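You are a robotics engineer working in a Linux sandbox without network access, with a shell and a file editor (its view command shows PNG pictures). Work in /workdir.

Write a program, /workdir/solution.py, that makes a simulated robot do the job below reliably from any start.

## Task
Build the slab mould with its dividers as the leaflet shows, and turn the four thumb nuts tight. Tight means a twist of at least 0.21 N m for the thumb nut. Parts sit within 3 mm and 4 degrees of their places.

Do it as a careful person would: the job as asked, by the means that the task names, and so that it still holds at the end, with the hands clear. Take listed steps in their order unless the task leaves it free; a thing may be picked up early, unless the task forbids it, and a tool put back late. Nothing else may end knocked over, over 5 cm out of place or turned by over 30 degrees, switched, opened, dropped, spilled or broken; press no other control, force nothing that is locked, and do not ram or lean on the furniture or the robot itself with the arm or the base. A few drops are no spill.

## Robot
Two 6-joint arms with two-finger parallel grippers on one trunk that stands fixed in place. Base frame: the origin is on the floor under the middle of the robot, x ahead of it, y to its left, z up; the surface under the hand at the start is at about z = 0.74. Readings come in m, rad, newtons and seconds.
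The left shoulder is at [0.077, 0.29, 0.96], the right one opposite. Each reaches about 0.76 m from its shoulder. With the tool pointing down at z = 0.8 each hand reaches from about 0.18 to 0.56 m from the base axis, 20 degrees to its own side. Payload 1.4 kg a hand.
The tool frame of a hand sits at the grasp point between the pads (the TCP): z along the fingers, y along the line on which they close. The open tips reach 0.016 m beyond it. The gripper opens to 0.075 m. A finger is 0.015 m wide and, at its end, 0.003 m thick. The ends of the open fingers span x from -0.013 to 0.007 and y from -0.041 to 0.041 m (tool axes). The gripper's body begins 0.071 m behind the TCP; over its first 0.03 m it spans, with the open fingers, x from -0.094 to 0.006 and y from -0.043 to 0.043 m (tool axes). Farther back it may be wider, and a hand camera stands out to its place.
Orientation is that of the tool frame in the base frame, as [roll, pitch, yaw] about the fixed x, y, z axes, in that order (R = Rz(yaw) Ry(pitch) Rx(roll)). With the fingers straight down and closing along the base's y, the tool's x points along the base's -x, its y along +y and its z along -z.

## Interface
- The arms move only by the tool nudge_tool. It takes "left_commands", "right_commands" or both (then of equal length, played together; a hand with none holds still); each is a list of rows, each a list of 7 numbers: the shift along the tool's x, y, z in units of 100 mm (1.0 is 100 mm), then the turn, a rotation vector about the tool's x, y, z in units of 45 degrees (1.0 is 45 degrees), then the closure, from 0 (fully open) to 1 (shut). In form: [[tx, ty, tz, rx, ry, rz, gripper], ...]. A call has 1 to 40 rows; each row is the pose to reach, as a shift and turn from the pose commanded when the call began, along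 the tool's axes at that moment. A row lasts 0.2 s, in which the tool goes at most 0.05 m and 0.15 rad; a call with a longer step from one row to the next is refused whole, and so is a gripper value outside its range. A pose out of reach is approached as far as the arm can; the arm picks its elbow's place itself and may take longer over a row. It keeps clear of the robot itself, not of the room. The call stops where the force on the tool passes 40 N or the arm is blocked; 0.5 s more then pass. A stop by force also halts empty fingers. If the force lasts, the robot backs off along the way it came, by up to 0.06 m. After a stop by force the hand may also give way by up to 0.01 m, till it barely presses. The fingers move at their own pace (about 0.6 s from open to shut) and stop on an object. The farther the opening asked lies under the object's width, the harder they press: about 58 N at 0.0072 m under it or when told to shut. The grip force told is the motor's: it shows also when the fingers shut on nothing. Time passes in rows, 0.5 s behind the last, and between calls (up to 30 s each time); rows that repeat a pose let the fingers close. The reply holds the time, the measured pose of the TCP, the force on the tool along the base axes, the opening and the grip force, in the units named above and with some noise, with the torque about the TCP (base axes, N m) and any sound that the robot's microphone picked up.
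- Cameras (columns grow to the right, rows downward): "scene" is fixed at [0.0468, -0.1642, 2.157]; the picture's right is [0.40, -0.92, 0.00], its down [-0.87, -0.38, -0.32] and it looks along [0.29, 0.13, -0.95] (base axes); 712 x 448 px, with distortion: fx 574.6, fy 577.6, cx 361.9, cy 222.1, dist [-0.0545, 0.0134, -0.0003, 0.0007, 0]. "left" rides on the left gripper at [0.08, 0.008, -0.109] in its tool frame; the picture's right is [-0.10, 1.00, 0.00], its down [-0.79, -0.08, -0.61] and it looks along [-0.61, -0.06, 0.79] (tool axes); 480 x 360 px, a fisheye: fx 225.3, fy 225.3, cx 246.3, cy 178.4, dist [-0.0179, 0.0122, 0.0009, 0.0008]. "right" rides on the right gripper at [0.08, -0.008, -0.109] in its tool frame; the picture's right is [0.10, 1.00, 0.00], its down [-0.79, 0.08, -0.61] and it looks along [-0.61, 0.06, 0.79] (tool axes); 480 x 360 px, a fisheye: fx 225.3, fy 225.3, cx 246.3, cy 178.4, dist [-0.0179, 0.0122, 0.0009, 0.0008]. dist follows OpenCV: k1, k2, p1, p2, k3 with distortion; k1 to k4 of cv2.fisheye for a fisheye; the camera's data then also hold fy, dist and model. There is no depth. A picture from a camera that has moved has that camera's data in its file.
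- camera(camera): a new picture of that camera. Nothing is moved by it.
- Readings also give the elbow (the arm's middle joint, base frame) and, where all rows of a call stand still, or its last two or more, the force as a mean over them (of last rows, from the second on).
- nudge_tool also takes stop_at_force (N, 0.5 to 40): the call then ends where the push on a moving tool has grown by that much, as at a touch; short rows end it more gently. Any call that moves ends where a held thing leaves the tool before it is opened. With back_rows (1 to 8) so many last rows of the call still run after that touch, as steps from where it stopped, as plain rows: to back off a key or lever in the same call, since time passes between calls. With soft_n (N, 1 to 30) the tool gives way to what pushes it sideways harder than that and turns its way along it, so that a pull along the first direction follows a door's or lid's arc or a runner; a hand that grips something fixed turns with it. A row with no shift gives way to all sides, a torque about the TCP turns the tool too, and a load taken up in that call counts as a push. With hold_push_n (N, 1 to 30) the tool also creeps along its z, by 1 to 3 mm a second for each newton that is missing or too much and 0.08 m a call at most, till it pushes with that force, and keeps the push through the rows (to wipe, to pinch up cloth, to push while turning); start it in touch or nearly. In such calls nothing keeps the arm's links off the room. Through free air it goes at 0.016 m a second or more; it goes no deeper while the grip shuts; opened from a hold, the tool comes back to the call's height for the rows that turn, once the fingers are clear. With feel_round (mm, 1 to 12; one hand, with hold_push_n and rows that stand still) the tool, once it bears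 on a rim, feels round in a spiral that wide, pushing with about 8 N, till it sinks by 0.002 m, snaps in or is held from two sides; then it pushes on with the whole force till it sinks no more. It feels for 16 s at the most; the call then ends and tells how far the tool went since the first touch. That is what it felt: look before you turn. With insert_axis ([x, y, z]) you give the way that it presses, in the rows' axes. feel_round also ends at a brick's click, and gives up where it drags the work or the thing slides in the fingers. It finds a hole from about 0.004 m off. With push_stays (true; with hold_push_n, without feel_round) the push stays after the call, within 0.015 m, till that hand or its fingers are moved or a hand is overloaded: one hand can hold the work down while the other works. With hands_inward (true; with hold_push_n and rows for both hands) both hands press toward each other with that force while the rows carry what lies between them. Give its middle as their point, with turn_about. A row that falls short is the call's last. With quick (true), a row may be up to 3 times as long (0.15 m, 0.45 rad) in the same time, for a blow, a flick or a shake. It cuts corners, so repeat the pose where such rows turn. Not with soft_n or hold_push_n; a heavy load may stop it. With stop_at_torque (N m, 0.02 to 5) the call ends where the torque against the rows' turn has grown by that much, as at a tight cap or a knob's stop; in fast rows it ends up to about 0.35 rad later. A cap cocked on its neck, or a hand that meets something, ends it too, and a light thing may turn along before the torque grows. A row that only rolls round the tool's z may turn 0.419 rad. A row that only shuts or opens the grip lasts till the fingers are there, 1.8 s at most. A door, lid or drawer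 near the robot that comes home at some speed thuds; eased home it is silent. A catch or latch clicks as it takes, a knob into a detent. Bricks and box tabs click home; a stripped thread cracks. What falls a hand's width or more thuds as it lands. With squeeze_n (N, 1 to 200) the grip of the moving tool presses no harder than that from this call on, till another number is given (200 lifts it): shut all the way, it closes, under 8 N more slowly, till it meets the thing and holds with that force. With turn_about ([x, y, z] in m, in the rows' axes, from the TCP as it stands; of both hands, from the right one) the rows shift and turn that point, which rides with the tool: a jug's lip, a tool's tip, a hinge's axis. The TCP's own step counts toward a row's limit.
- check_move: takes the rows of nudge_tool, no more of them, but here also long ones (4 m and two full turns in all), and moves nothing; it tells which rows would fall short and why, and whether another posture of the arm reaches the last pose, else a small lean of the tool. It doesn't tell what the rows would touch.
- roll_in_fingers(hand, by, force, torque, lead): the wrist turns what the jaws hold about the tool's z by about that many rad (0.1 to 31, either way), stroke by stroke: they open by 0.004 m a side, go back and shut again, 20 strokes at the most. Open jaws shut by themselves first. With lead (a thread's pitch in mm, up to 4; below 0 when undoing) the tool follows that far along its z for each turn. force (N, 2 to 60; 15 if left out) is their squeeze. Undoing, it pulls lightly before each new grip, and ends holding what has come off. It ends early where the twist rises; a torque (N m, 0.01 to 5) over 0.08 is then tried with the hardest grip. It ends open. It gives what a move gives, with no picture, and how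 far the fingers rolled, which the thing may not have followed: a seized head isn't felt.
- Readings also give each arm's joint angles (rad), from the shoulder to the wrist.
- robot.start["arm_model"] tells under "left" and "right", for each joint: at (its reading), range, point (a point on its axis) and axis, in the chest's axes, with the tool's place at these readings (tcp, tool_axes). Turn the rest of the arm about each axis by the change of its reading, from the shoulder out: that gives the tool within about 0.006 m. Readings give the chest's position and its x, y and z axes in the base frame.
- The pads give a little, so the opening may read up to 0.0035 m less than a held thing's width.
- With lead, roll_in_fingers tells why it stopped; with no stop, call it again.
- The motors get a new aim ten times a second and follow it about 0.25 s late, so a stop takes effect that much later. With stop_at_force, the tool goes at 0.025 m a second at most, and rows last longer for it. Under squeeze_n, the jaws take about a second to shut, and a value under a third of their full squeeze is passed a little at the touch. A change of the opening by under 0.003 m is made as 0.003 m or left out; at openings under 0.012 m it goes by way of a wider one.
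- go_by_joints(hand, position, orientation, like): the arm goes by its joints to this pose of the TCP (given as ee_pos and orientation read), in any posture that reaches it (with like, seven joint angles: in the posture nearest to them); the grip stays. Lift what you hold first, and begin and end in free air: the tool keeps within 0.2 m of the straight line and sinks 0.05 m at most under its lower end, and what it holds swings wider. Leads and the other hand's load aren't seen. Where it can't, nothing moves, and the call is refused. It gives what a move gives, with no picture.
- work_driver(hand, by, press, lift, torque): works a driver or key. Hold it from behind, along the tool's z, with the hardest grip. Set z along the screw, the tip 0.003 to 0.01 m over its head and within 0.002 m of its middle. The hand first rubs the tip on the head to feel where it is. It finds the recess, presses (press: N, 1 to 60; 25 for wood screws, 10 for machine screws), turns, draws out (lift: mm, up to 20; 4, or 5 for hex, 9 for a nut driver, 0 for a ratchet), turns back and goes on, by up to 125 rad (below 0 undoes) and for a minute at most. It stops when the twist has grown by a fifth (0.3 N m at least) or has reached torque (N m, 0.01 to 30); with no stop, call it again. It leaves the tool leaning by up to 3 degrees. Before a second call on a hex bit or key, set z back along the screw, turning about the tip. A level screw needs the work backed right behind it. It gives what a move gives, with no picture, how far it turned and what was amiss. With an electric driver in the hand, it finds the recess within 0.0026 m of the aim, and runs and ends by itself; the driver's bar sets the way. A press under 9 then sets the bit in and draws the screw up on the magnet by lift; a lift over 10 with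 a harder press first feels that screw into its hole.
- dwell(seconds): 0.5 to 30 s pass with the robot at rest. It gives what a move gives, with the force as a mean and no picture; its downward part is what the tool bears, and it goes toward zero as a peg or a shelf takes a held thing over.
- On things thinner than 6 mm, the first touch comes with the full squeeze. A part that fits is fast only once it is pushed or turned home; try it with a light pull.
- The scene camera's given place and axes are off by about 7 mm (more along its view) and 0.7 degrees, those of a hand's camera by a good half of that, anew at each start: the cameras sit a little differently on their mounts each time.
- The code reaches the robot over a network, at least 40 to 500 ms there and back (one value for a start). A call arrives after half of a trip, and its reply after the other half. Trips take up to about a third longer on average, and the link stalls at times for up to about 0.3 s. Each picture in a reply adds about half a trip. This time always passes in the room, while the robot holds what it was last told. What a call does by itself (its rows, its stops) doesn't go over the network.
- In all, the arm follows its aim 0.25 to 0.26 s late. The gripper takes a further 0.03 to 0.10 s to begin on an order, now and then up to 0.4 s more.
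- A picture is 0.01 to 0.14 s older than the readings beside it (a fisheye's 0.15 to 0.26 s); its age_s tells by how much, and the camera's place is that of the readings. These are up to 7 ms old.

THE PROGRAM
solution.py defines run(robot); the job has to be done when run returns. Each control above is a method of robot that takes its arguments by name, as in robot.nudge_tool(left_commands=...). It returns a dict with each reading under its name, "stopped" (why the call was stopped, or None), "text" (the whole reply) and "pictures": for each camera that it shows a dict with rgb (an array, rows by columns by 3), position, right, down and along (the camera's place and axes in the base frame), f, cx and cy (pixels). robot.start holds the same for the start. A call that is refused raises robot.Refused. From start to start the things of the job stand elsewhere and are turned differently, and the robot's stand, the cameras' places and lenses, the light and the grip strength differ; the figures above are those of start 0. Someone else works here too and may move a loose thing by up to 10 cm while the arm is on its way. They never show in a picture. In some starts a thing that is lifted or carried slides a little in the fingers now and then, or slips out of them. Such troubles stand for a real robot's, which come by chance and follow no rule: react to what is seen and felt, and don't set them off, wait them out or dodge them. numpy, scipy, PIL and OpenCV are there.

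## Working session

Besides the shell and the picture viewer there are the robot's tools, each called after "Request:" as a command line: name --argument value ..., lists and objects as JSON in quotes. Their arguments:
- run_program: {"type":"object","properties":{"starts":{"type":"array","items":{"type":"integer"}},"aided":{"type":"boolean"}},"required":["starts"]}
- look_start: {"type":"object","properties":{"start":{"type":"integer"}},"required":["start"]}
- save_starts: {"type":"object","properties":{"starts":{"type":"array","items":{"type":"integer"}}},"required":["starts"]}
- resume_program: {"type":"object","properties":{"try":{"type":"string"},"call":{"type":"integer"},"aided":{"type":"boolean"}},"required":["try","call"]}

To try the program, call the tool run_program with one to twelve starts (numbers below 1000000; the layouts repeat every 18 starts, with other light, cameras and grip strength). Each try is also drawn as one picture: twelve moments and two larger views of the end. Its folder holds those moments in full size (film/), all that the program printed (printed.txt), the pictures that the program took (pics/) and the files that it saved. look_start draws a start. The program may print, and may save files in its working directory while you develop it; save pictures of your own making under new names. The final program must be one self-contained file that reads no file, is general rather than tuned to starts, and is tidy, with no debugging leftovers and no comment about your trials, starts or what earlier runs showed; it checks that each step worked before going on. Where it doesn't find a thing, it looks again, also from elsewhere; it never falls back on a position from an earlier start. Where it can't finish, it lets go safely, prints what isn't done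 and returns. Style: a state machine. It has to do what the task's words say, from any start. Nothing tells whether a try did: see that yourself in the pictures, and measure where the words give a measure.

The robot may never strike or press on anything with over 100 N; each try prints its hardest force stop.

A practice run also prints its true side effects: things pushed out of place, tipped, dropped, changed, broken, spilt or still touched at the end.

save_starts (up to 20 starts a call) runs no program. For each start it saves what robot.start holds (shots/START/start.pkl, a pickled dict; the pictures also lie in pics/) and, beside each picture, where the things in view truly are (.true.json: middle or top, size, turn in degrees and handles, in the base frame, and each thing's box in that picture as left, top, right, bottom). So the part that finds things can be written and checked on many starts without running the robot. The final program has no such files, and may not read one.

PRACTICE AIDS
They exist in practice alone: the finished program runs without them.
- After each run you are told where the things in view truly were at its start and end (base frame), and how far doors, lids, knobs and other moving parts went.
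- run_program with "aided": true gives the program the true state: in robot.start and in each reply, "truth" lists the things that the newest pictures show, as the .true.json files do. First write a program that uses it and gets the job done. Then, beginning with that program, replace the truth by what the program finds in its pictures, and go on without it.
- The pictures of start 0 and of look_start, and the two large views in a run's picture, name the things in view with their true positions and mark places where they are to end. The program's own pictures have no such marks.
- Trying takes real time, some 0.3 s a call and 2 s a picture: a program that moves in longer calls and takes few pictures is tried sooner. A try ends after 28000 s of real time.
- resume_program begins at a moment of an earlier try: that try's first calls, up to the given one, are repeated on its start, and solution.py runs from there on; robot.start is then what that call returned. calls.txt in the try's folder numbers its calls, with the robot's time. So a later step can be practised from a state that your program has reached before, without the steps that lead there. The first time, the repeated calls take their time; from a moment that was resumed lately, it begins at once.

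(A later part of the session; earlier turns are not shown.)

```bash
cd /workdir && cat src/c_vision.py src/d_kin.py
```

```text
# ---------------------------------------------------------------- pictures

LENS_CIRCLE = 246
# How far from the model's edges those of the picture are sought, in pixels, round by round.
NEAR_SEARCH = (12, 8, 5, 3, 2.5)
WIDE_SEARCH = (24, 16) + NEAR_SEARCH


class Picture:
    """One picture: its lens, its white-balanced pixels and how much each pixel looks like each part."""

    def __init__(self, data, white=None):
        self.f = np.array([data["f"], data["fy"]])
        self.centre = np.array([data["cx"], data["cy"]])
        self.dist = np.array(data["dist"], float)
        self.fisheye = data["model"] == "fisheye"
        axes = np.stack([data["right"], data["down"], data["along"]], 1)
        self.given = frame(data["position"], Rotation.from_matrix(axes).as_rotvec())
        rgb = data["rgb"].astype(np.float32) + 1
        self.size = np.array(rgb.shape[1::-1])
        self.white = self.find_white(rgb, white)
        self.rgb = cv2.GaussianBlur(rgb, (0, 0), 0.5) / self.white
        self.maps = {}

    @staticmethod
    def find_white(rgb, known):
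        pixels = cv2.GaussianBlur(rgb, (0, 0), 1.5)[::3, ::3].reshape(-1, 3)
        level = pixels.mean(1)
        cast = np.log(pixels / (1 if known is None else known))
        grey = (np.abs(cast - cast[:, 1:2]).max(1) < (0.45 if known is None else 0.12)) & (level > 15)
        grey &= level >= np.percentile(level[grey], 70 if known is None else 85)
        white = np.median(pixels[grey], 0)
        return white if known is None else (known * white.mean() / known.mean()).astype(np.float32)

    def looks(self, colour):
        """For each pixel, from 0 to 1, whether it has this colour."""
        if not self.maps:
            r, g, b = cv2.split(cv2.GaussianBlur(self.rgb, (0, 0), 0.7))
            total = r + g + b + 0.02
            red, warm, level = (r - g) / total, (r + g - 2 * b) / total, total / 3
            self.maps = {
                "green": ramp(-red, 0.025, 0.055) * ramp(warm - 1.1 * red, -0.08, -0.02),
                "yellow": ramp(warm, 0.16, 0.34) * ramp(0.27 * warm - red, 0.0, 0.04),
                "blue": ramp(-warm, 0.12, 0.26) * ramp(1.4 * red - warm, -0.02, 0.05),
                "pink": ramp(red, 0.09, 0.2) * ramp(red - 1.1 * warm, -0.02, 0.06),
                "brown": (ramp(red, 0.035, 0.075) * ramp(warm - red, 0.0, 0.06) * ramp(red - 0.2 * warm, 0.0, 0.03)
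                          * ramp(-level, -0.7, -0.55)),
                "any": ramp(np.hypot(1.6 * red, 0.6 * warm), 0.06, 0.11) * ramp(level, 0.1, 0.2),
                "black": ramp(-level, -0.55, -0.38) * ramp(-np.hypot(1.6 * red, 0.6 * warm), -0.15, -0.08)}
        return self.maps[colour]

    def project(self, points):
        x, y, z = np.moveaxis(points, -1, 0)
        k = self.dist
        if self.fisheye:
            r = np.maximum(np.hypot(x, y), 1e-12)
            angle = np.arctan2(r, z)
            t = np.minimum(angle, 1.5) ** 2
            scale = angle * (1 + t * (k[0] + t * (k[1] + t * (k[2] + t * k[3])))) / r
            flat = np.stack([x * scale, y * scale], -1)
        else:
            x, y = x / np.maximum(z, 1e-3), y / np.maximum(z, 1e-3)
            t = x * x + y * y
            scale = 1 + t * (k[0] + t * (k[1] + t * k[4]))
            flat = np.stack([x * scale + 2 * k[2] * x * y + k[3] * (t + 2 * x * x),
                             y * scale + 2 * k[3] * x * y + k[2] * (t + 2 * y * y)], -1)
        return flat * self.f + self.centre

    def rays(self, pixels):
        pixels = np.asarray(pixels, float)
        flat = (pixels - self.centre) / self.f
        for _ in range(6):
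            if self.fisheye:
                angle = np.maximum(norm(flat), 1e-9)[..., None]
                ray = np.concatenate([flat * np.sin(angle) / angle, np.cos(angle)], -1)
            else:
                ray = unit(np.concatenate([flat, np.ones_like(flat[..., :1])], -1))
            flat = flat + (pixels - self.project(ray)) / self.f
        return ray

    def inside(self, pixels, border=3):
        ok = np.all((pixels > border) & (pixels < self.size - 1 - border), -1)
        return ok & (norm(pixels - self.centre) < LENS_CIRCLE - border) if self.fisheye else ok


def sample(image, pixels):
    pixels = np.asarray(pixels, np.float32)
    if pixels.ndim == 2:
        return sample(image, pixels[:, None])[:, 0]
    if not len(pixels):
        return np.zeros(pixels.shape[:2] + image.shape[2:], image.dtype)
    return cv2.remap(image, pixels[..., 0], pixels[..., 1], cv2.INTER_LINEAR, borderMode=cv2.BORDER_REPLICATE)


# ---------------------------------------------------------------- fitting models to pictures

class Node:
    """A frame in a tree of frames, with a shape if it can be seen."""

    def __init__(self, T, parent=None, shape=None):
        self.T, self.parent, self.shape = T, parent, shape

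    def world(self):
        return self.T if self.parent is None else self.parent.world() @ self.T

    def chain(self):
        return [self] + (self.parent.chain() if self.parent else [])

    def attach(self, parent):
        T = self.world()
        self.parent, self.T = parent, T if parent is None else inv(parent.world()) @ T

    def sensitivity(self):
        return np.eye(6)

    def correct(self, change, fitted=None):
        self.T = self.T @ untwist(change) if fitted is None else fitted


class View:
    """A picture, the frame of its camera and the pixels that the robot hides."""

    def __init__(self, picture, camera, pieces=()):
        self.picture, self.camera = picture, camera
        hidden = np.zeros(picture.rgb.shape[:2], np.uint8)
        for piece in pieces:
            points = apply(inv(camera.world()), piece)
            points = points[points[:, 2] > 0.005]
            if len(points) > 2:
                cv2.fillConvexPoly(hidden, cv2.convexHull(picture.project(points).clip(-2e3, 2e3).astype(np.int32)), 1)
        self.hidden = cv2.dilate(hidden, np.ones((7, 7), np.uint8))

    def pixels(self, points):
        return self.picture.project(apply(inv(self.camera.world()), points))

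    def clear(self, pixels, border=3):
        return self.picture.inside(pixels, border) & (sample(self.hidden, pixels) == 0)


def first_hit(eye, points, bodies):
    """Along the lines from the eye to the points: the share of the way at which a body is met, and which."""
    share, which = np.full(len(points), np.inf), np.full(len(points), -1)
    rays = points - eye
    along = unit(rays)
    for i, body in enumerate(bodies):
        T, boxes = body.world(), body.shape.boxes
        to_middle = apply(T, body.shape.middle) - eye
        near = np.flatnonzero(to_middle @ to_middle - (along @ to_middle) ** 2 < norm(body.shape.size) ** 2 / 4)
        local = rays[near] @ T[:3, :3]
        slope = (1 / np.where(np.abs(local) < 1e-9, 1e-9, local))[:, None]
        rel = boxes - apply(inv(T), eye)
        a, b = rel[:, 0] * slope, rel[:, 1] * slope
        enter, leave = np.minimum(a, b).max(-1), np.maximum(a, b).min(-1)
        enter = np.where((enter < leave) & (enter > 0), enter, np.inf).min(1)
        closer = enter < share[near]
        share[near[closer]], which[near[closer]] = enter[closer], i
    return share, which


def visible_edges(view, body, bodies, creases=True):
    """The body's edge points in sight: place in the body, pixel, outward normal, and whether its colour ends there."""
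    shape = body.shape
    camera = view.camera.world()
    T = inv(camera) @ body.world()
    points = apply(T, shape.points)
    sight = unit(points)
    normal_a, normal_b = shape.face_a @ T[:3, :3].T, shape.face_b @ T[:3, :3].T
    a, b = -np.sum(normal_a * sight, 1), -np.sum(normal_b * sight, 1)
    outline = (a > 0) != (b > 0)
    crease = (a > 0.1) & (b > 0.1) & (np.sum(normal_a * normal_b, 1) < 0.8) & creases
    pixels = view.picture.project(points)
    keep = np.flatnonzero((outline | crease) & (points[:, 2] > 0.01) & view.clear(pixels))
    points, pixels, outline, sight = points[keep], pixels[keep], outline[keep], sight[keep]
    tangent = shape.tangent[keep] @ T[:3, :3].T
    side = unit(np.cross(tangent, sight))
    side *= np.sign(np.sum(side * (normal_a + normal_b)[keep], 1))[:, None]
    run = view.picture.project(points + tangent * MM) - pixels
    normal = unit(run[:, ::-1] * [1, -1])
    normal *= np.sign(np.sum(normal * (view.picture.project(points + side * MM) - pixels), 1))[:, None]
    distance = norm(points)
    step = side * (2 * distance / view.picture.f[0])[:, None]
    share, which = first_hit(camera[:3, 3], apply(camera, np.vstack([points, points + step])), bodies)
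    n = len(points)
    slack = np.where(outline, 1.0, 1.5) * 2 * MM / distance
    seen = (share[:n] > 1 - slack) & (norm(run) > 0.12) & ~(outline & (share[n:] < 1 - 2 * slack))
    colours = np.array([other.shape.colour for other in bodies] + [""])
    border = outline & (colours[which[n:]] != shape.colour)
    seen &= border | creases
    return shape.points[keep][seen], pixels[seen], normal[seen], border[seen]


def find_edges(view, colour, pixels, normal, border, reach):
    """How far along each normal the picture shows the edge, in pixels, and how clearly (0 to 1)."""
    step = 0.5 if reach <= 6 else 1.0
    pad = int(3 / step)
    offsets = np.arange(-int(reach / step) - pad, int(reach / step) + pad + 1) * step
    line = pixels[:, None] + offsets[:, None] * normal[:, None]
    across = normal[:, None, ::-1] * [1.2, -1.2]
    rgb = sum(sample(view.picture.rgb, line + k * across) for k in (-1, 0, 1)) / 3
    match = sum(sample(view.picture.looks(colour), line + k * across) for k in (-1, 0, 1)) / 3
    clear = view.clear(line, 1)

    def at(values, shift):
        k = pad + int(round(shift / step))
        return values[:, k:k + len(offsets) - 2 * pad]

    slope = norm(at(rgb, 1) - at(rgb, -1))
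    contrast = slope / (norm(at(rgb, 0)) + 0.25)
    inner, outer = np.max([at(match, k) for k in (-3, -2, -1)], 0), np.min([at(match, k) for k in (1, 2, 3)], 0)
    gate = np.where(border[:, None], inner * (1 - 0.9 * outer), inner * at(match, 2))
    peak = np.zeros_like(slope, bool)
    peak[:, 1:-1] = (slope[:, 1:-1] >= slope[:, :-2]) & (slope[:, 1:-1] > slope[:, 2:])
    quality = peak * gate * ramp(contrast, 0.035, 0.12) * at(clear, -2) * at(clear, 2)
    offsets = offsets[pad:-pad]
    best = np.argmax(quality * (0.25 + np.minimum(contrast, 0.5)) * np.exp(-(offsets / reach) ** 2), 1)
    rows, k = np.arange(len(best)), np.clip(best, 1, len(offsets) - 2)
    left, mid, right = slope[rows, k - 1], slope[rows, k], slope[rows, k + 1]
    fine = np.clip(0.5 * (right - left) / np.maximum(2 * mid - left - right, 1e-6), -0.5, 0.5)
    return offsets[k] + fine * step, quality[rows, best] * np.where(border, 1.0, 0.5)


class Marks:
    """Where one picture shows the edges of one body."""

    def __init__(self, view, body, bodies, reach):
        self.view, self.body = view, body
        self.points, pixels, self.normal, self.border = visible_edges(view, body, bodies, creases=reach <= 4)
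        offset, self.quality = find_edges(view, body.shape.colour, pixels, self.normal, self.border, reach)
        self.target = pixels + offset[:, None] * self.normal

    def errors(self):
        return np.sum((self.target - self.view.pixels(apply(self.body.world(), self.points))) * self.normal, 1)

    def agree(self):
        return (self.quality > np.where(self.border, 0.3, 0.15)) & (np.abs(self.errors()) < 1.0)


class Fit:
    """Moves the free frames until the edges of the watched bodies lie on the edges in the pictures."""

    def __init__(self, pairs, bodies, free, covariance, reaches=NEAR_SEARCH, guess=None):
        self.free, self.before = free, [node.T for node in free]
        self.prior = np.linalg.inv(covariance)
        for node, T in (guess or {}).items():
            node.T = T
        for reach in reaches:
            self.marks = [Marks(view, body, bodies, reach) for view, body in pairs]
            for scale in (reach / 2, reach / 4, reach / 6):
                self.solve(max(scale, 0.5))
        self.after = [node.T for node in free]
        self.expected, self.found, self.details = ({body: 0 for _, body in pairs} for _ in range(3))
        for marks in self.marks:
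            agree = marks.agree()
            self.expected[marks.body] += int(marks.border.sum())
            self.found[marks.body] += int(np.sum(agree & marks.border))
            self.details[marks.body] += int(agree.sum())
        self.change = self.moves()
        self.surprise = np.sqrt(self.change @ self.prior @ self.change)
        for node, T in zip(free, self.before):
            node.T = T

    def moves(self):
        return twist(inv(np.array(self.before)) @ np.array([node.T for node in self.free])).ravel()

    def solve(self, scale):
        H, g = self.prior.copy(), -self.prior @ self.moves()
        for marks in self.marks:
            seer, seen = marks.view.camera.chain(), marks.body.chain()
            signs = [(node in seen) - (node in seer) for node in self.free]
            if not len(marks.points) or not any(signs):
                continue
            world = apply(marks.body.world(), marks.points)
            pixels = marks.view.pixels(world + np.vstack([np.zeros(3), np.eye(3) * 1e-5])[:, None])
            error = np.sum((marks.target - pixels[0]) * marks.normal, 1)
            gradient = np.sum((pixels[1:] - pixels[0]) * marks.normal, -1).T / 1e-5
            J, columns = [], []
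            for i in np.flatnonzero(signs):
                T = self.free[i].world()
                local = signs[i] * gradient @ T[:3, :3]
                J += [local, np.cross(apply(inv(T), world), local)]
                columns += range(6 * i, 6 * i + 6)
            J = np.hstack(J)
            weighted = J * (marks.quality / (1 + (error / scale) ** 2) ** 2 / max(scale, 1.0) ** 2)[:, None]
            H[np.ix_(columns, columns)] += weighted.T @ J
            g[columns] += weighted.T @ error
        self.covariance = np.linalg.inv(H)
        for node, change in zip(self.free, (self.covariance @ g).reshape(-1, 6)):
            node.T = node.T @ untwist(change)

    def support(self, *bodies):
        """The share of the outline in sight that the pictures confirm."""
        return sum(self.found.get(b, 0) for b in bodies) / max(sum(self.expected.get(b, 0) for b in bodies), 12)


class Belief:
    """One Kalman filter over the errors of all frames and of the arms' calibrations."""

    def __init__(self):
        self.covariance, self.rows = np.zeros((0, 0)), {}

    def loosen(self, node, noise, keep=1.0):
        """Adds doubt about a frame; with keep at 0 all that was known of it is forgotten."""
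        if node not in self.rows:
            self.rows[node] = slice(len(self.covariance), len(self.covariance) + len(noise))
            self.covariance = np.pad(self.covariance, (0, len(noise)))
        rows = self.rows[node]
        self.covariance[:, rows] *= keep
        self.covariance.T[:, rows] *= keep
        self.covariance[rows, rows] += np.diag(noise ** 2)

    def selector(self, nodes):
        A = np.zeros((6 * len(nodes), len(self.covariance)))
        for i, node in enumerate(nodes):
            A[6 * i:6 * i + 6, self.rows[node]] = node.sensitivity()
        return A

    def pin(self, node):
        """A new frame that stays where this one is now, and shares its errors."""
        chain, steps = node.chain(), untwist(np.eye(6) * 1e-6)
        offsets = [inv(link.world()) @ node.world() for link in chain]
        A = np.hstack([twist(inv(T) @ steps @ T).T / 1e-6 for T in offsets]) @ self.selector(chain)
        A = np.vstack([np.eye(len(self.covariance)), A])
        pinned = Node(node.world())
        self.rows[pinned] = slice(len(A) - 6, len(A))
        self.covariance = A @ self.covariance @ A.T
        self.loosen(pinned, sigma(0.1, 0.02))
        return pinned

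    def fit(self, pairs, bodies, **options):
        chains = [node for view, body in pairs for node in view.camera.chain() + body.chain()]
        free = [node for node in self.rows if node in chains]
        A = self.selector(free)
        return Fit(pairs, bodies, free, A @ self.covariance @ A.T, **options)

    def absorb(self, fit):
        gain = self.covariance @ self.selector(fit.free).T @ fit.prior
        change, fitted = gain @ fit.change, dict(zip(fit.free, fit.after))
        self.covariance -= gain @ (np.linalg.inv(fit.prior) - fit.covariance) @ gain.T
        self.covariance = (self.covariance + self.covariance.T) / 2
        for node, rows in self.rows.items():
            node.correct(change[rows], fitted.get(node))
# ---------------------------------------------------------------- the arms' geometry

SIDES = {"left": 1, "right": -1}
SHOULDER, UPPER_ARM, FOREARM, WRIST_LINK = 0.02, 0.264, 0.2523, 0.074
WRIST_TO_TCP = np.array([0.044, 0, 0.1664])
LINKS = np.array([[0, 0, 0], [SHOULDER, 0, 0], [0, 0, UPPER_ARM], [0, 0, FOREARM], [0, 0, WRIST_LINK], [0, 0, 0]])
AXES = np.array([Z, Y, Y, Y, -X, Z])
# Swivel, shoulder, elbow (0 when straight), wrist pitch, wrist lean and roll.
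JOINT_LOW = np.array([-2.0, -1.5, 0.16, -1.29, -1.53, -2.055])
JOINT_HIGH = np.array([2.0, 2.05, 2.8, 1.772, 1.53, 2.055])
WIDEST = 0.075


def forward(root, q):
    """The frames of the six joints and of the tool, for any number of postures."""
    frames = [root]
    for i in range(6):
        frames.append(frames[-1] @ frame(LINKS[i], q[..., i, None] * AXES[i]))
    return np.stack(frames[1:] + [frames[-1] @ frame(WRIST_TO_TCP)], -3)


def backward(root, T):
    """The posture for each tool pose; beyond reach the elbow angle goes below zero."""
    T = inv(root) @ T
    R = T[..., :3, :3]
    wrist = T[..., :3, 3] - R @ WRIST_TO_TCP
    swivel = np.arctan2(wrist[..., 1], wrist[..., 0])
    c, s = np.cos(swivel)[..., None], np.sin(swivel)[..., None]
    out, side, up = c * R[..., 0, :] + s * R[..., 1, :], c * R[..., 1, :] - s * R[..., 0, :], R[..., 2, :]
    pitch = np.arctan2(out[..., 2], -up[..., 2])
    u = np.hypot(wrist[..., 0], wrist[..., 1]) - SHOULDER - WRIST_LINK * np.sin(pitch)
    v = wrist[..., 2] + WRIST_LINK * np.cos(pitch)
    cosine = (u * u + v * v - UPPER_ARM ** 2 - FOREARM ** 2) / (2 * UPPER_ARM * FOREARM)
    bend = np.arccos(np.clip(cosine, -1, 1)) - np.sqrt(2 * np.clip(cosine - 1, 0, 2))
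    shoulder = np.arctan2(u, v) - np.arctan2(FOREARM * np.sin(bend), UPPER_ARM + FOREARM * np.cos(bend))
    ahead = -np.cos(pitch)[..., None] * out - np.sin(pitch)[..., None] * up
    return np.stack([swivel, shoulder, bend, np.pi - pitch - shoulder - bend,
                     np.arcsin(np.clip(side[..., 2], -1, 1)), np.arctan2(-ahead[..., 1], ahead[..., 0])], -1)


def leeway(q):
    """How far a posture is from the nearest joint limit; a centimetre of spare reach counts as 0.1 rad."""
    spare = np.minimum(q - JOINT_LOW, JOINT_HIGH - q)
    spare[..., 2] = np.minimum(0.645 * (q[..., 2] * np.abs(q[..., 2]) - JOINT_LOW[2] ** 2), JOINT_HIGH[2] - q[..., 2])
    return spare.min(-1)


def within_limits(q):
    """The nearest posture that the joints allow; an arm that is too straight bends without turning the tool."""
    return np.clip(q + np.maximum(JOINT_LOW - q, 0)[..., 2:3] * [0, -0.5, 1, -0.5, 0, 0], JOINT_LOW, JOINT_HIGH)


def gravity_load(q):
    """Roughly the torque that the arm's own weight puts on each joint."""
    upper, fore, wrist = np.moveaxis(np.sin(np.cumsum(q[..., 1:4], -1)), -1, 0)
    lean = -0.67 * np.sin(q[..., 4]) * np.cos(q[..., 1:4].sum(-1))
    pitch = wrist * (0.94 + 0.67 * np.cos(q[..., 4]))
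    return np.stack([0 * upper, 9.6 * upper + 5.4 * fore + pitch, 5.4 * fore + pitch, pitch, lean, 0 * upper], -1)


# A finger from its tip upward: height along the tool, far edge, thickness. Its near edge is straight.
FINGER = np.array([(16, -5.5, 2.2), (11, -9.3, 2.4), (5.8, -13, 3.2), (-2.6, -20.8, 4.7), (-13.5, -30.3, 6.6),
                   (-24, -39.5, 10.7), (-34.4, -48.5, 15), (-44, -57, 19), (-54, -66, 22.8), (-70, -80, 22.8)])
FINGER_FACE = np.array([(x, thick, z) for z, far, thick in FINGER
                        for x in np.linspace(far, min(8.3, 18 - 0.8 * z), 3 + int(-far / 11))]) * MM
# The rest of the arm as boxes, with the frame that carries each.
LIMBS = [(6, Shape("gripper", boxes=[(-94, 8, -46, 46, -101, -71)])),
         (6, Shape("wrist", boxes=[(-80, -8, -36, 36, -200, -101)])),
         (6, Shape("camera", boxes=[(64, 106, -26, 26, -138, -97)])),
         (6, Shape("stalk", boxes=[(-8, 70, -10, 10, -135, -108)])),
         (3, Shape("wrist link", boxes=[(-58, 58, -58, 58, -50, 110)])),
         (2, Shape("forearm", boxes=[(-75, 35, -40, 40, -40, 250)])),
         (1, Shape("upper arm", boxes=[(-40, 40, -45, 45, 0, 264)]))]
LIMB_POINTS = [shape.filling(0.02 if link == 6 else 0.05) for link, shape in LIMBS]


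def make_finger(side):
    """The edges of a finger that the hand's own camera sees."""
    shape = Shape("finger", "black")
    outer = np.array([(8.02, 2.18, 10.93), (8.22, 6.46, -13.47), (8.66, 22.8, -54.12)]) * [1, side, 1]
    inner = np.array([(-5.44, 0, 15.63), (-13.03, -0.29, 5.79), (-20.79, 0.03, -2.63), (-48.47, 1.81, -34.41)]) * [1, side, 1]
    for p, q in zip(outer, outer[1:]):
        shape.edge(p, q, X, (-0.8, side, 0.6), 2.0)
    for p, q in zip(inner, inner[1:]):
        shape.edge(p, q, (0.1, -side, 0), (-1, 0, 0.6), 2.0)
    return shape


FINGER_EDGES = {side: make_finger(side) for side in (-1, 1)}


def finger_points(side, narrow, wide, layers=2):
    """Points through the space that a finger takes up at openings from narrow to wide."""
    return np.linspace(FINGER_FACE * [1, 0, 1] + Y * narrow / 2, FINGER_FACE + Y * wide / 2, layers).reshape(-1, 3) * [1, side, 1]


@functools.cache
def finger_shape(width):
    """Both fingers as boxes, at an opening in mm."""
    return Shape("fingers", boxes=[(far, 8.3, side * width / 2, side * (width / 2 + thick), z, tip)
                                   for (tip, _, _), (z, far, thick) in zip(FINGER, FINGER[1:]) for side in (-1, 1)])
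```

```bash
cd /workdir && cat src/e_arm.py
```

```text
# ---------------------------------------------------------------- the robot among the things

# An arm's errors: its root, its joints' zeros, their sag per N m, its tool, and what changes with posture.
SLACK = sigma(0.8, 0.2)
ARM_DOUBT = np.concatenate([sigma(4, 0.6), np.full(6, 2.5 * DEG), np.array([0, 0.3, 0.3, 1, 1, 0]) * DEG,
                            sigma(2.5, 0.7), SLACK])
STRIDE, TURN_STRIDE, JOINT_STRIDE = 0.04, 0.12, 0.1
GUARD_FORCE = 16
FURNITURE = [Node(frame(), shape=Shape("furniture", boxes=[box])) for box in (
    (-500, 1500, -1500, 1500, 0, TABLE / MM), (-300, 160, -420, 420, 0, 890), (-300, 70, -70, 70, 0, 1500))]


def read_pose(reply, hand):
    return frame(reply[hand + "_ee_pos"], Rotation.from_euler("xyz", reply[hand + "_orientation"]).as_rotvec())


class Arm(Node):
    """As a node, an arm is the true pose of its tool. Postures are joint angles as the motors read them."""

    def __init__(self, hand, reply):
        super().__init__(frame())
        self.hand, self.side = hand, SIDES[hand]
        self.root = frame((0.06, 0.3 * self.side, 0.96))
        self.errors = np.zeros((5, 6))
        self.aim = read_pose(reply, hand)
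        self.mount = inv(self.aim) @ Picture(reply["pictures"][hand]).given
        self.camera = Node(self.mount, self)
        self.lens = Picture(reply["pictures"][hand])
        self.white, self.opening, self.held, self.span = None, WIDEST, None, 0.0
        self.width = reply[hand + "_gripper_width"]
        self.stand(self.aim)

    def stand(self, read):
        self.q = backward(self.root, read)
        self.T = self.frames(self.q)[6]

    def frames(self, q, errors=None):
        root, zero, sag, tool, slack = self.errors if errors is None else errors
        frames = forward(self.root @ untwist(root), q + zero + sag * gravity_load(q))
        frames[..., 6, :, :] = frames[..., 6, :, :] @ untwist(tool) @ untwist(slack)
        return frames

    def posture(self, T):
        root, zero, sag, tool, slack = self.errors
        q = backward(self.root @ untwist(root), T @ inv(untwist(tool) @ untwist(slack))) - zero
        return q - sag * gravity_load(q - sag * gravity_load(q - sag * gravity_load(q)))

    def aimed(self):
        """The posture that the arm was last told to take."""
        return backward(self.root, self.aim)

    def lag(self):
        """From where the tool is to where it was told to be."""
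        return self.frames(self.aimed())[6, :3, 3] - self.T[:3, 3]

    def has_lost(self):
        return self.held is not None and self.width < self.span / 2

    def cloud(self, postures):
        return np.vstack([apply(limb.T, limb.shape.filling(0.04)) for q in postures for limb in self.standing(q)])

    def standing(self, q):
        """The arm's limbs and load as they would be at a posture."""
        frames = self.frames(q)
        load = [Node(frames[6] @ self.held.T, shape=self.held.shape)] if self.held else []
        return [Node(frames[link], shape=shape) for link, shape in [(6, finger_shape(round(self.width / MM)))] + LIMBS] + load

    def sensitivity(self):
        tools = np.array([self.frames(self.q, self.errors + step)[6] for step in np.eye(30).reshape(30, 5, 6) * 1e-6])
        return twist(inv(self.frames(self.q)[6]) @ tools).T / 1e-6

    def correct(self, change, fitted=None):
        self.errors = self.errors + change.reshape(5, 6)
        if fitted is not None:
            self.errors[4] = twist(untwist(self.errors[4]) @ inv(self.frames(self.q)[6]) @ fitted)
        self.T = self.frames(self.q)[6]

    def pieces(self, for_own_camera):
        """Convex clouds of points that cover what of the arm may get into a picture."""
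        fingers = [finger_points(side, self.width, self.width) for side in (-1, 1)]
        pieces = [apply(self.T, points[half]) for points in fingers
                  for half in (points[:, 2] > -0.014, points[:, 2] < -0.013)]
        frames, limbs = self.frames(self.q), list(zip(LIMBS, LIMB_POINTS))
        return pieces + [apply(frames[link], points) for (link, _), points in (limbs[:1] if for_own_camera else limbs)]


def gaps(points, bodies, far=0.06):
    """The distance from each point to the nearest of the bodies."""
    flat = points.reshape(-1, 3)
    gap = np.full(len(flat), far)
    for body in bodies:
        shape, local = body.shape, apply(inv(body.world()), flat)
        near = np.flatnonzero(np.all((local > shape.low - far) & (local < shape.high + far), 1))
        gap[near] = np.minimum(gap[near], box_gap(local[near, None], shape.boxes[:, 0], shape.boxes[:, 1]).min(1))
    return gap.reshape(points.shape[:-1])


class Station:
    """Moves the arms, takes pictures and keeps track of where everything is."""

    def __init__(self, robot):
        self.robot, self.reply, self.belief = robot, robot.start, Belief()
        self.arms = [Arm(hand, robot.start) for hand in SIDES]
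        self.things, self.obstacles, self.missing = [], list(FURNITURE), []
        self.scene = Node(Picture(robot.start["pictures"]["scene"]).given)
        self.belief.loosen(self.scene, sigma((8, 8, 15), 0.8))
        for arm in self.arms:
            self.belief.loosen(arm, ARM_DOUBT)
            self.belief.loosen(arm.camera, sigma(3.5, 0.4))

    def other(self, arm):
        return self.arms[arm is self.arms[0]]

    def holder(self):
        return next((arm for arm in self.arms if arm.held), None)

    def family(self, thing):
        return [node for node in self.things if thing in node.chain()]

    # ------------------------------------------------------------ moving

    def take(self, reply):
        self.reply = reply
        for arm in self.arms:
            read = read_pose(reply, arm.hand)
            keep = np.exp(-norm(backward(arm.root, read) - arm.q) / 0.7)
            noise = np.r_[np.zeros(24), SLACK * np.sqrt(1 - keep ** 2)]
            self.belief.loosen(arm, noise, np.r_[np.ones(24), np.full(6, keep)])
            arm.errors[4] *= keep
            arm.stand(read)
            arm.width = reply[arm.hand + "_gripper_width"]

    def send(self, aims, **options):
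        """Plays one row for each of the arms' aims; returns why it was cut short, if it was."""
        rows = {}
        for arm, poses in aims.items():
            steps = twist(inv(arm.aim) @ poses) * np.repeat([10, 4 / np.pi], 3)
            rows[arm.hand + "_commands"] = [step + [1 - arm.opening / WIDEST] for step in steps.tolist()]
        reply = self.robot.nudge_tool(**rows, **options)
        self.take(reply)
        cut = reply["stopped"] or ("out of reach" in reply["text"] and "out of reach")
        for arm, poses in aims.items():
            read = read_pose(reply, arm.hand)
            if cut and "row's line" in cut:
                way = np.concatenate([between(A, B, np.linspace(0, 1, 10)) for A, B in zip([arm.aim, *poses], poses)])
                read = way[np.argmin(norm(way[:, :3, 3] - read[:3, 3]))]
            arm.aim = read if cut else poses[-1]
        for arm in self.arms:
            if arm.has_lost():
                raise Trouble(f"the {arm.held.shape.name} has slipped out of the {arm.hand} hand")
        return cut

    def follow(self, paths, stride=STRIDE, turn=TURN_STRIDE, rest=1, **options):
        """Takes each arm through its postures, gently starting and ending, at most a stride and a turn in each row."""
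        paths = {arm: np.vstack([arm.aimed(), q]) for arm, q in paths.items()}
        effort = 1e-9
        for arm, q in paths.items():
            poses = forward(arm.root, q)[:, 6]
            steps = twist(inv(poses[:-1]) @ poses[1:])
            effort = np.maximum(effort, np.max([norm(steps[:, :3]) / stride, norm(steps[:, 3:]) / turn,
                                                np.abs(np.diff(q[:, :5], axis=0)).max(1) / JOINT_STRIDE], 0))
        effort, run_up = np.r_[0, np.cumsum(effort)], np.ceil(np.max(stride) / 0.0125)
        for count in itertools.count(1):
            pace = np.minimum(np.minimum(np.arange(1, count + 1), np.arange(count, 0, -1)) / run_up, 1)
            if pace.sum() >= effort[-1]:
                break
        stops = np.cumsum(np.r_[pace, np.zeros(rest)]) * effort[-1] / pace.sum()
        aims = {arm: forward(arm.root, np.stack([np.interp(stops, effort, joint) for joint in q.T], 1))[:, 6]
                for arm, q in paths.items()}
        for first in range(0, len(stops), 40):
            cut = self.send({arm: poses[first:first + 40] for arm, poses in aims.items()}, **options)
            if cut and any(name.startswith("stop_at") for name in options):
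                return cut
            if cut:
                raise Trouble(f"a move was cut short: {cut}")
        return None

    def line(self, arm, *poses):
        """Aims that take the tool along straight lines, with allowance for how far it trails them."""
        corners = [arm.T, *poses]
        q = arm.posture(np.concatenate([between(A, B, np.linspace(0.1, 1, 10)) for A, B in zip(corners, poses)]))
        if leeway(q[-1]) < -0.04:
            raise Trouble("a pose is out of reach")
        return within_limits(within_limits(q) + arm.aimed() - arm.q)

    def straight(self, arm, *poses, stride=0.02, **options):
        return self.follow({arm: self.line(arm, *poses)}, stride, **options)

    def settle(self, arm, T, tolerance=0.7 * MM, tries=3):
        """Moves on until the tool and its load are this near the pose; returns whether its way was free."""
        points = apply(arm.held.T, arm.held.shape.filling(1)) if arm.held else 0.03 * np.eye(3)
        for _ in range(tries):
            miss = apply(arm.T, points) - apply(T, points)
            note("    miss", (miss.mean(0) / MM).round(1), (np.abs(miss).max(0) / MM).round(1), ((arm.aimed() - arm.q) * 1e3).round())  #dbg
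            if norm(miss * [1, 1, 0.5]).max() < tolerance:
                break
            if self.straight(arm, T, stride=0.01, rest=0, stop_at_force=GUARD_FORCE):
                return False
        return True

    def grip(self, arms, opening, squeeze=200):
        for arm in arms:
            arm.opening = opening
        self.send({arm: arm.aim[None] for arm in arms}, squeeze_n=squeeze)

    def relax(self, arms):
        """Takes the strain out of arms that have pushed or pulled."""
        self.follow({arm: arm.q[None] for arm in arms}, rest=0)

    def room(self, arm, q, openings, ignore=(), laden=True, shy=True):
        """For each posture, how much room the arm and its load have beyond a safe margin."""
        frames = arm.frames(q)
        near = np.vstack([finger_points(side, min(openings), max(openings), 4) for side in (-1, 1)])
        margin = np.interp(-near[:, 2], (0, 0.07), (0.0004, 0.004))
        if arm.held and laden:
            near = np.vstack([near, apply(arm.held.T, arm.held.shape.filling(0.012))])
        points = np.concatenate([apply(frames[..., 6, :, :], near)] + [
            apply(frames[..., link, :, :], cloud) for (link, _), cloud in zip(LIMBS, LIMB_POINTS)], -2)
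        margin = np.r_[margin, np.zeros(len(near) - len(margin)), np.full(points.shape[-2] - len(near), 0.006)]
        bodies = [body for body in self.things + self.obstacles if body is not arm.held and body not in ignore]
        room = (gaps(points, bodies) - margin).min(-1)
        other = self.other(arm)
        return np.minimum(room, gaps(points, other.standing(other.q)).min(-1) - 0.02) if shy else room

    def route(self, arm, start, goal):
        """Postures from start to goal, with the arm raised on the way as far as it takes, and the room at each."""
        share = np.linspace(0, 1, 25)[:, None]
        line = start + (goal - start) * share ** 2 * (3 - 2 * share)
        hump, best = np.sin(np.pi * share) ** 0.8, (-np.inf, None)
        for rise, fold in ((0, 0), (0.1, 0), (0.2, 0.05), (0.3, 0.15), (0.45, 0.35), (0.7, 0.8)):
            q = line + hump * [0, -rise, fold, 0.7 * (rise - fold), 0, 0]
            q[1:-1] = within_limits(q[1:-1])
            room = self.room(arm, q, (arm.width, max(arm.width, arm.opening)))
            least = np.minimum(room[0] + 0.12 * share[:, 0], room[-1] + 0.12 * share[::-1, 0])
            worth = np.min(room - np.minimum(least, 0.032)) - 0.01 * rise
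            if room[-1] > -0.003 and np.all(room > np.minimum(least - 0.1 * hump[:, 0] ** 3, 0.008) - 0.001) and worth > best[0]:
                best = (worth, (q, room))
            if best[0] > -0.01 * rise - 0.002:
                break
        return best[1]

    def home(self, arm):
        return arm.posture(planar(0.32, 0.33 * arm.side, 0.99, 0) @ DOWN)

    def make_way(self, arm, *poses):
        """Sends the other arm home if this one would come near it at any of the tool poses."""
        other = self.other(arm)
        if gaps(arm.cloud(arm.posture(np.array(poses))), other.standing(other.q)).min() < 0.055:
            self.travel(other, self.home(other))

    def rise(self, arm, height, way=Z):
        """Goes straight up, or another way, as far as the arm reaches."""
        poses = slide(way, np.linspace(0, height, 12)) @ arm.T
        spare = leeway(arm.posture(poses))
        self.straight(arm, poses[np.sum(np.cumprod(spare[1:] > min(spare[0], 0) - 0.02))])

    def travel(self, arm, goal):
        """Goes through free air, slowly where there is little room; the other arm makes way if it has to."""
        if norm(goal - arm.aimed()) < 0.005:
            return
        other = self.other(arm)
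        legs = [self.route(arm, arm.aimed(), goal)]
        if None in legs:
            away = self.route(other, other.aimed(), self.home(other))
            if away:
                self.go_along(other, *away)
                legs = [self.route(arm, arm.aimed(), goal)]
        if None in legs:
            legs = [self.route(arm, arm.aimed(), self.home(arm)), self.route(arm, self.home(arm), goal)]
        if None in legs:
            raise Trouble(f"the {arm.hand} arm has no free way")
        for leg in legs:
            self.go_along(arm, *leg)

    def go_along(self, arm, q, room):
        self.follow({arm: q}, np.clip(0.008 + np.convolve(room, np.ones(3) / 3, "same"), 0.012, STRIDE))

    # ------------------------------------------------------------ looking

    def gauge_camera(self, arm, picture):
        """Finds how the camera sits on the gripper from where it sees the fingers."""
        view = View(picture, arm.camera)
        fingers = [Node(slide(Y, side * arm.width / 2), arm, FINGER_EDGES[side]) for side in (-1, 1)]
        fit = self.belief.fit([(view, finger) for finger in fingers], [], reaches=(16, 12, 8, 5, 3, 2.5))
        note("fingers", arm.hand, round(fit.support(*fingers), 2), (twist(inv(arm.mount) @ fit.after[-1]) / sigma(1, 1)).round(2))  #dbg
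        if fit.support(*fingers) > 0.5:
            self.belief.absorb(fit)

    def photograph(self, arm=None, gauge=False):
        """A view from the arm's camera, once it has come to rest, or from the scene camera."""
        name = arm.hand if arm else "scene"
        for _ in range(4):
            picture = Picture(self.robot.camera(camera=name)["pictures"][name], arm.white if arm else None)
            if not arm:
                break
            before = arm.T
            arm.stand(picture.given @ inv(arm.mount))
            arm.white = picture.white if arm.white is None else arm.white
            if norm(twist(inv(before) @ arm.T) / sigma(2.2, 0.5)) < 1:
                break
            note("  still moving", (twist(inv(before) @ arm.T) / sigma(1, 1)).round(1))  #dbg
        if gauge:
            self.gauge_camera(arm, picture)
        pieces = [piece for each in self.arms for piece in each.pieces(each is arm)]
        return View(picture, arm.camera if arm else self.scene, pieces)

    def presence(self, thing, views):
        """How far the views show the thing's colour where it should be, from 0 to 1; 1 if they show too little."""
        points, likes = apply(thing.world(), thing.shape.core), []
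        for view in views:
            pixels = view.pixels(points)
            seen = first_hit(view.camera.world()[:3, 3], points, self.things)[1] == self.things.index(thing)
            likes += list(sample(view.picture.looks(thing.shape.colour), pixels[seen & view.clear(pixels)]))
        return np.mean(likes) if len(likes) > len(points) / 3 else 1.0

    def observe(self, views, within=0.45, skip=(), reaches=NEAR_SEARCH):
        """Updates all that the views show and returns it; things that are not where they were are noted as missing."""
        pairs = [(view, thing) for view in views for thing in self.things
                 if thing not in skip and norm(thing.world()[:3, 3] - view.camera.world()[:3, 3]) < within
                 and view.clear(view.pixels(apply(thing.world(), thing.shape.points[::7]))).any()]
        while pairs:
            fit = self.belief.fit(pairs, self.things, reaches=reaches)
            if fit.support(*fit.found) < 0.5 and reaches is NEAR_SEARCH:
                note("  relocalising", round(fit.support(*fit.found), 2))  #dbg
                reaches = WIDE_SEARCH
                for arm in {view.camera.parent for view in views} - {None}:
                    self.belief.loosen(arm, np.r_[np.zeros(24), 5 * SLACK])
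                continue
            note("fit", round(fit.surprise, 1), " ".join(f"{t.shape.name[:5]}:{fit.support(t):.2f}/{n}" for t, n in fit.expected.items() if n and (fit.support(t) < 0.8 or t.parent in self.arms)))  #dbg
            show(views, fit)  #dbg
            poor = [thing for thing, count in fit.expected.items() if count >= 12 and fit.support(thing) < 0.4]
            if not poor:
                self.belief.absorb(fit)
                seen = [thing for thing, count in fit.found.items() if count >= 6]
                self.missing = [thing for thing in self.missing if thing not in seen]
                return seen
            note("  poor", [(t.shape.name, round(float(self.presence(t, views)), 2)) for t in poor])  #dbg
            self.missing += [thing for thing in poor if thing not in self.missing and self.presence(thing, views) < 0.45]
            pairs = [pair for pair in pairs if pair[1] not in poor]
        return []

    def look(self, *arms, **options):
        return self.observe([self.photograph(arm) for arm in arms], **options)
```

```bash
cd /workdir && cat src/f_find.py
```

```text
# ---------------------------------------------------------------- finding things

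CELL = 0.002
WORK_AREA = (0.16, 0.93, -0.62, 0.56)
CLUTTER_HEIGHT = 70
UNKNOWN_PLACE = sigma((15, 15, 0.05), (0.03, 0.03, 4))
UNKNOWN_POSE = sigma(6, 7)
LYING_DOUBT = sigma((1.5, 1.5, 0), (0, 0, 0.6))
IN_RACK = sigma((1.5, 0.7, 0.1), (1.5, 0.05, 0.6))


def around(thing, reach):
    x, y = thing.world()[:2, 3]
    return x - reach, x + reach, y - reach, y + reach


class Plan:
    """The table from above, as a grid."""

    def __init__(self, x0, x1, y0, y1, cell=CELL):
        self.xs, self.ys = np.arange(x0, x1, cell), np.arange(y0, y1, cell)

    def points(self, height):
        return np.stack(np.broadcast_arrays(self.xs[:, None], self.ys, TABLE + height), -1)

    def gather(self, views, image_of, heights):
        """The mean over the views of the least value along each cell's upright, and where any view sees it."""
        total = weight = 0
        for view in views:
            pixels = [view.pixels(self.points(height)) for height in heights]
            sharp = view.picture.f[0] / norm(self.points(0) - view.camera.world()[:3, 3])
            seen = np.all([view.clear(p) for p in pixels], 0) * sharp ** 2
            total = total + seen * np.min([sample(image_of(view.picture), p) for p in pixels], 0)
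            weight = weight + seen
        return (total / np.maximum(weight, 1)).astype(np.float32), weight > 0


def stencil(outlines, yaw):
    """Rewards a colour within the outlines and punishes it just round them."""
    half = int(max(norm(outline).max() for outline in outlines) / CELL) + 8
    inside, hull = np.zeros((2, 2 * half + 1, 2 * half + 1), np.uint8)
    corners = [np.round((apply(spin(Z, yaw), outline)[:, 1::-1] / CELL + half) * 8).astype(np.int32) for outline in outlines]
    for points in corners:
        cv2.fillConvexPoly(inside, cv2.convexHull(points), 1, shift=3)
    cv2.fillConvexPoly(hull, cv2.convexHull(np.vstack(corners)), 1, shift=3)
    away = cv2.distanceTransform(1 - hull, cv2.DIST_L2, 3)
    ring = (away > 1.5) & (away < 6)
    return (inside / inside.sum() - ring / ring.sum()).astype(np.float32)


def likely_places(members, views, area, yaws=None, level=0.0, count=6):
    """Poses at which a rigid group of (shape, pose) best explains the colours in the views."""
    plan, layers = Plan(*area), []
    for colour in {shape.colour for shape, _ in members}:
        outlines = [apply(T, shape.points) for shape, T in members if shape.colour == colour]
        low, high = np.vstack(outlines)[:, 2].min() + level, np.vstack(outlines)[:, 2].max() + level
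        like, seen = plan.gather(views, lambda picture: picture.looks(colour), (0.8 * low + 0.2 * high, 0.1 * low + 0.9 * high))
        layers.append((np.where(seen, like, 0.2 if yaws is None else 0.5).astype(np.float32), outlines))
    if yaws is None:
        yaws = [0.0] if members[0][0] is NUT else np.arange(0, 180 * len(layers), 4) * DEG
    scores = np.array([sum(cv2.filter2D(like, -1, stencil(outlines, yaw), borderType=cv2.BORDER_CONSTANT)
                           for like, outlines in layers) for yaw in yaws]) / len(layers)
    best, places = scores.max(0), []
    while len(places) < count and best.max() > 0.2:
        i, j = np.unravel_index(best.argmax(), best.shape)
        places.append(planar(plan.xs[i], plan.ys[j], TABLE + level, yaws[scores[:, i, j].argmax()]))
        note("  candidate", members[0][0].name, places[-1][:2, 3].round(3), round(yaw_of(places[-1]) / DEG), best.max().round(2))  #dbg
        best[norm(plan.points(0)[..., :2] - places[-1][:2, 3]) < 0.024] = 0
    return places


class Clues:
    """What one view says about a part that may lie anyhow: where its colour shows and no known thing explains it."""

    def __init__(self, view, shape, known):
        self.view, self.shape, self.eye = view, shape, view.camera.world()[:3, 3]
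        pixels = np.stack(np.meshgrid(*(np.arange(0, n, 2.0) for n in view.picture.size)), -1)
        depth, which = first_hit(self.eye, apply(view.camera.world(), view.picture.rays(pixels.reshape(-1, 2))), known)
        alike = np.array([thing.shape.colour == shape.colour for thing in known] + [False], np.uint8)
        explained = cv2.dilate(alike[which].reshape(pixels.shape[:2]), np.ones((3, 3), np.uint8))
        votes = np.minimum(2 * sample(view.picture.looks(shape.colour), pixels) - 0.8, 1.2 * (1 - explained))
        self.votes = (votes * view.clear(pixels)).astype(np.float32)
        self.depth = np.minimum(depth, 9).reshape(pixels.shape[:2]).astype(np.float32)

    def at(self, points):
        pixels = self.view.pixels(points) / 2
        return sample(self.votes, pixels) * (norm(points - self.eye) < sample(self.depth, pixels) + 0.004)

    def merit(self, poses):
        """How much of the colour the part would cover at each pose, less what it would cover of other colours."""
        middles, normals = self.shape.skin
        points = apply(poses, middles)
        facing = np.sum(normals @ np.swapaxes(poses[:, :3, :3], 1, 2) * unit(self.eye - points), -1)
        return np.sum(np.maximum(facing, 0) * self.at(points), 1)


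def likely_poses(shape, views, area, known, random, count=4):
    """Poses at which a fallen part best explains the colours in the views, by a random search."""
    clues = [Clues(view, shape, known) for view in views]

    def merit(poses):
        poses = poses @ frame(-shape.middle)
        sunk = np.maximum(-0.001 - gaps(apply(poses, shape.core), known + FURNITURE[:1], 0), 0).mean(1)
        return sum(each.merit(poses) for each in clues) - 3 * norm(shape.size) * sunk

    plan = Plan(*area, 0.005)
    points = np.concatenate([plan.points(height) for height in np.arange(0.003, 0.1, 0.008)])
    votes = sum(each.at(points) for each in clues).ravel()
    middles = points.reshape(-1, 3)[random.choice(np.argsort(-votes)[:150 if shape is NUT else 600], 3000)]
    yaw, roll = random.uniform(-np.pi, np.pi, (2, len(middles)))
    poses = planar(*middles.T, yaw) @ spin(Y, random.normal(0, 10 * DEG, len(middles))) @ spin(X, roll)
    poses = poses[np.argsort(-merit(poses))[:48]]
    for spread in np.geomspace(1, 0.12, 14):
        steps = random.normal(0, spread * sigma((22, 10, 10), (35, 10, 12)), (len(poses), 20, 6))
        steps *= random.random(steps.shape) < 0.5
        steps[:, 0] = 0
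        tried = poses[:, None] @ untwist(steps)
        merits = merit(tried.reshape(-1, 4, 4)).reshape(len(poses), -1)
        poses = tried[np.arange(len(poses)), merits.argmax(1)][np.argsort(-merits.max(1))[:max(len(poses) - 3, 16)]]
    distinct = []
    for T in poses:
        if all(norm((T - other)[:3, 3]) > 0.01 or np.abs(np.sum(T * other, 0)[:3]).min() < 0.95 for other in distinct):
            distinct.append(T)
    return [T @ frame(-shape.middle) for T in distinct[:count]]


def laid_flat(shape, T):
    """The nearest pose with a face on the table, or None if the part is not near one."""
    k = np.argmax(np.abs(T[2, :3]))
    up = T[:3, k] * np.sign(T[2, k])
    level = spin(unit(np.cross(up, Z)), np.arccos(min(up[2], 1)))
    flat = frame(apply(T, shape.middle)) @ level @ frame(-apply(T, shape.middle)) @ T
    flat = raised(flat, TABLE - apply(flat, shape.filling(1))[:, 2].min())
    return flat if norm(apply(flat, shape.filling(1)) - apply(T, shape.filling(1))).max() < 0.005 else None


class Finder(Station):
    """Finds the things of the job."""

    def __init__(self, robot):
        super().__init__(robot)
        self.base, self.patch, self.first_places = None, None, {}
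        self.random = np.random.default_rng(0)

    def kept(self, view):
        """The view, made to last when the arm moves on."""
        view.camera = self.belief.pin(view.camera)
        return view

    def members(self, thing):
        return [node for node in self.family(thing) if node.shape not in RACK_LOADS] or [thing]

    def overlaps(self, thing):
        family = self.family(thing)
        points = np.vstack([apply(node.world(), node.shape.filling(0.008)) for node in self.members(thing)])
        return np.mean(gaps(points, [node for node in self.things if node not in family]) < -0.002) > 0.1

    def try_places(self, thing, views, guesses, enough):
        """Fits the thing to the views from each (pose, doubt) and keeps the best; returns whether it is good."""
        family, before, best = self.family(thing), thing.T, (0, None, None)
        pairs = [(view, node) for view in views for node in family]
        for number, (thing.T, doubt) in enumerate(guesses, 1):
            self.belief.loosen(thing, doubt, keep=0)
            if not self.overlaps(thing):
                fit = self.belief.fit(pairs, self.things, reaches=(10, 7, 5, 3, 2.5))
                merit = sum(fit.details.values()) * fit.support(*family)
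                note("  locate", thing.shape.name, thing.T[:3, 3].round(3), thing.T[2, :3].round(1), round(fit.support(*family), 2), sum(fit.details.values()))  #dbg
                if fit.support(*family) > 0.45 and merit > best[0]:
                    best = (merit, fit, doubt)
            if best[1] and best[1].support(*family) > enough and number % 2 == 0:
                break
        thing.T = before
        if best[1]:
            self.belief.loosen(thing, best[2], keep=0)
            self.belief.absorb(best[1])
        return best[1] is not None

    def locate(self, thing, views, area=WORK_AREA, anyhow=False):
        """Searches the views for a thing that stands on the table with all that it carries, or that lies anyhow."""
        group = [(node.shape, inv(thing.world()) @ node.world()) for node in self.members(thing)]
        guesses = [(place @ spin(Z, yaw), UNKNOWN_PLACE) for place in likely_places(group, views, area, count=3 if anyhow else 6)
                   for yaw in (0, np.pi)]
        if not anyhow:
            return self.try_places(thing, views, guesses, 0.72)
        shape, known = thing.shape, [other for other in self.things if other is not thing]
        guesses += [(pose @ shape.turned(X, roll), UNKNOWN_POSE) for pose in likely_poses(shape, views, area, known, self.random)
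                    for roll in (0, np.pi)]
        if not self.try_places(thing, views, guesses, 1):
            return False
        if thing.T[2, 2] < 0 and shape in (END_WALL, SIDE_WALL, BAR):
            thing.T = thing.T @ shape.turned(Y, np.pi)
        flat = laid_flat(shape, thing.T)
        thing.T = thing.T if flat is None else flat
        self.belief.loosen(thing, self.lying_doubt(thing), keep=0)
        return True

    def lying_doubt(self, thing):
        """How a thing that rests on something may have shifted."""
        return sigma(1.2, 1.2) if laid_flat(thing.shape, thing.T) is None else as_seen_from(thing.T, LYING_DOUBT)

    def add(self, shape):
        """A new thing, as yet nowhere, with its load if it is a rack."""
        thing = Node(frame(), shape=shape)
        self.things.append(thing)
        for part, y in RACK_LOADS.get(shape, ()):
            self.things.append(Node(frame((0, y * MM, 6 * MM)), thing, part))
            self.belief.loosen(self.things[-1], IN_RACK, keep=0)
        return thing

    def find_base(self, views):
        """Finds the base, and by it the true places of the cameras."""
        places = likely_places([(BASE, frame())], views, WORK_AREA)
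        if not places:
            raise Trouble("the base is not in sight")
        base = self.add(BASE)
        base.T = places[0]
        self.belief.loosen(base, sigma((30, 30, 0.05), (0.05, 0.05, 5)), keep=0)
        used = []
        for view in sorted(views, key=lambda view: -view.clear(view.pixels(apply(base.T, BASE.points))).mean()):
            yaws = yaw_of(base.T) + np.arange(-8, 9, 2) * DEG
            for place in likely_places([(BASE, frame())], [view], around(base, 0.24), yaws, count=2):
                fit = self.belief.fit([(view, base)], [base], reaches=(16, 12, 8, 5, 3, 2.5), guess={base: place})
                note("  base", round(fit.support(base), 2), fit.expected[base], round(fit.surprise, 1))  #dbg
                if fit.support(base) > 0.55 and fit.surprise < 6:
                    self.belief.absorb(fit)
                    used.append(view)
                    break
        return base, used

    def take_stock(self, views):
        """Finds all things of the job in views whose cameras are as yet only roughly known."""
        self.things, doubt = [], self.belief.covariance.copy()
        self.base, views = self.find_base(views)
        for shape in (LONG_RACK, SHORT_RACK, END_WALL, END_WALL, BAR, BAR, NUT, NUT, NUT, NUT):
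            if not self.locate(self.add(shape), views):
                raise Trouble(f"a {shape.name} is not in sight")
        self.belief.covariance[:len(doubt), :len(doubt)] = doubt
        for thing in self.things:
            self.belief.loosen(thing, IN_RACK if thing.parent else UNKNOWN_PLACE, keep=0)
        self.observe(views, within=3, reaches=(5, 4, 3, 3, 2.5, 2.5))
        for thing in self.things:
            self.belief.loosen(thing, sigma(0, 0) if thing.parent else LYING_DOUBT)
        self.first_places = {thing: thing.world() for thing in self.things}
        self.map_table(views)

    def map_table(self, views):
        """Notes the patch of table that the kit covers, the leaflet behind the bars and whatever else stands about."""
        corners = np.vstack([apply(thing.world(), thing.shape.filling(1)) for thing in self.things])[:, :2]
        self.patch = corners.min(0), corners.max(0)
        x, y = max((thing.T[0, 3], thing.T[1, 3]) for thing in self.things if thing.shape is BAR)
        leaflet = Node(frame((x + 0.028, y, TABLE), (0, 12 * DEG, 0)), shape=Shape("leaflet", boxes=[(0, 99, -225, 225, 0, 330)]))
        self.obstacles = FURNITURE + [leaflet]
        cell = 0.006
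        plan = Plan(self.patch[0][0], x + 0.05, self.patch[0][1] - 0.2, self.patch[1][1] + 0.2, cell)
        points, votes, count = plan.points(0.012).reshape(-1, 3), 0, 0
        for view in views:
            pixels = view.pixels(points)
            seen = view.clear(pixels) & (first_hit(view.camera.world()[:3, 3], points, self.things)[0] > 1.1)
            votes, count = votes + seen * sample(view.picture.looks("any"), pixels), count + seen
        strange = (votes > np.maximum(0.7 * count, 1.2)) & (gaps(points, self.things) > 0.02)
        number, labels = cv2.connectedComponents(strange.reshape(len(plan.xs), -1).astype(np.uint8))
        for label in range(1, number):
            spot = points[labels.ravel() == label, :2] / MM
            if len(spot) > 3:
                (x, y), (a, b), angle = cv2.minAreaRect(spot.astype(np.float32))
                shape = Shape("clutter", boxes=[(-a / 2 - 5, a / 2 + 5, -b / 2 - 5, b / 2 + 5, 0, CLUTTER_HEIGHT)])
                self.obstacles.append(Node(planar(x * MM, y * MM, TABLE, angle * DEG), shape=shape))
```

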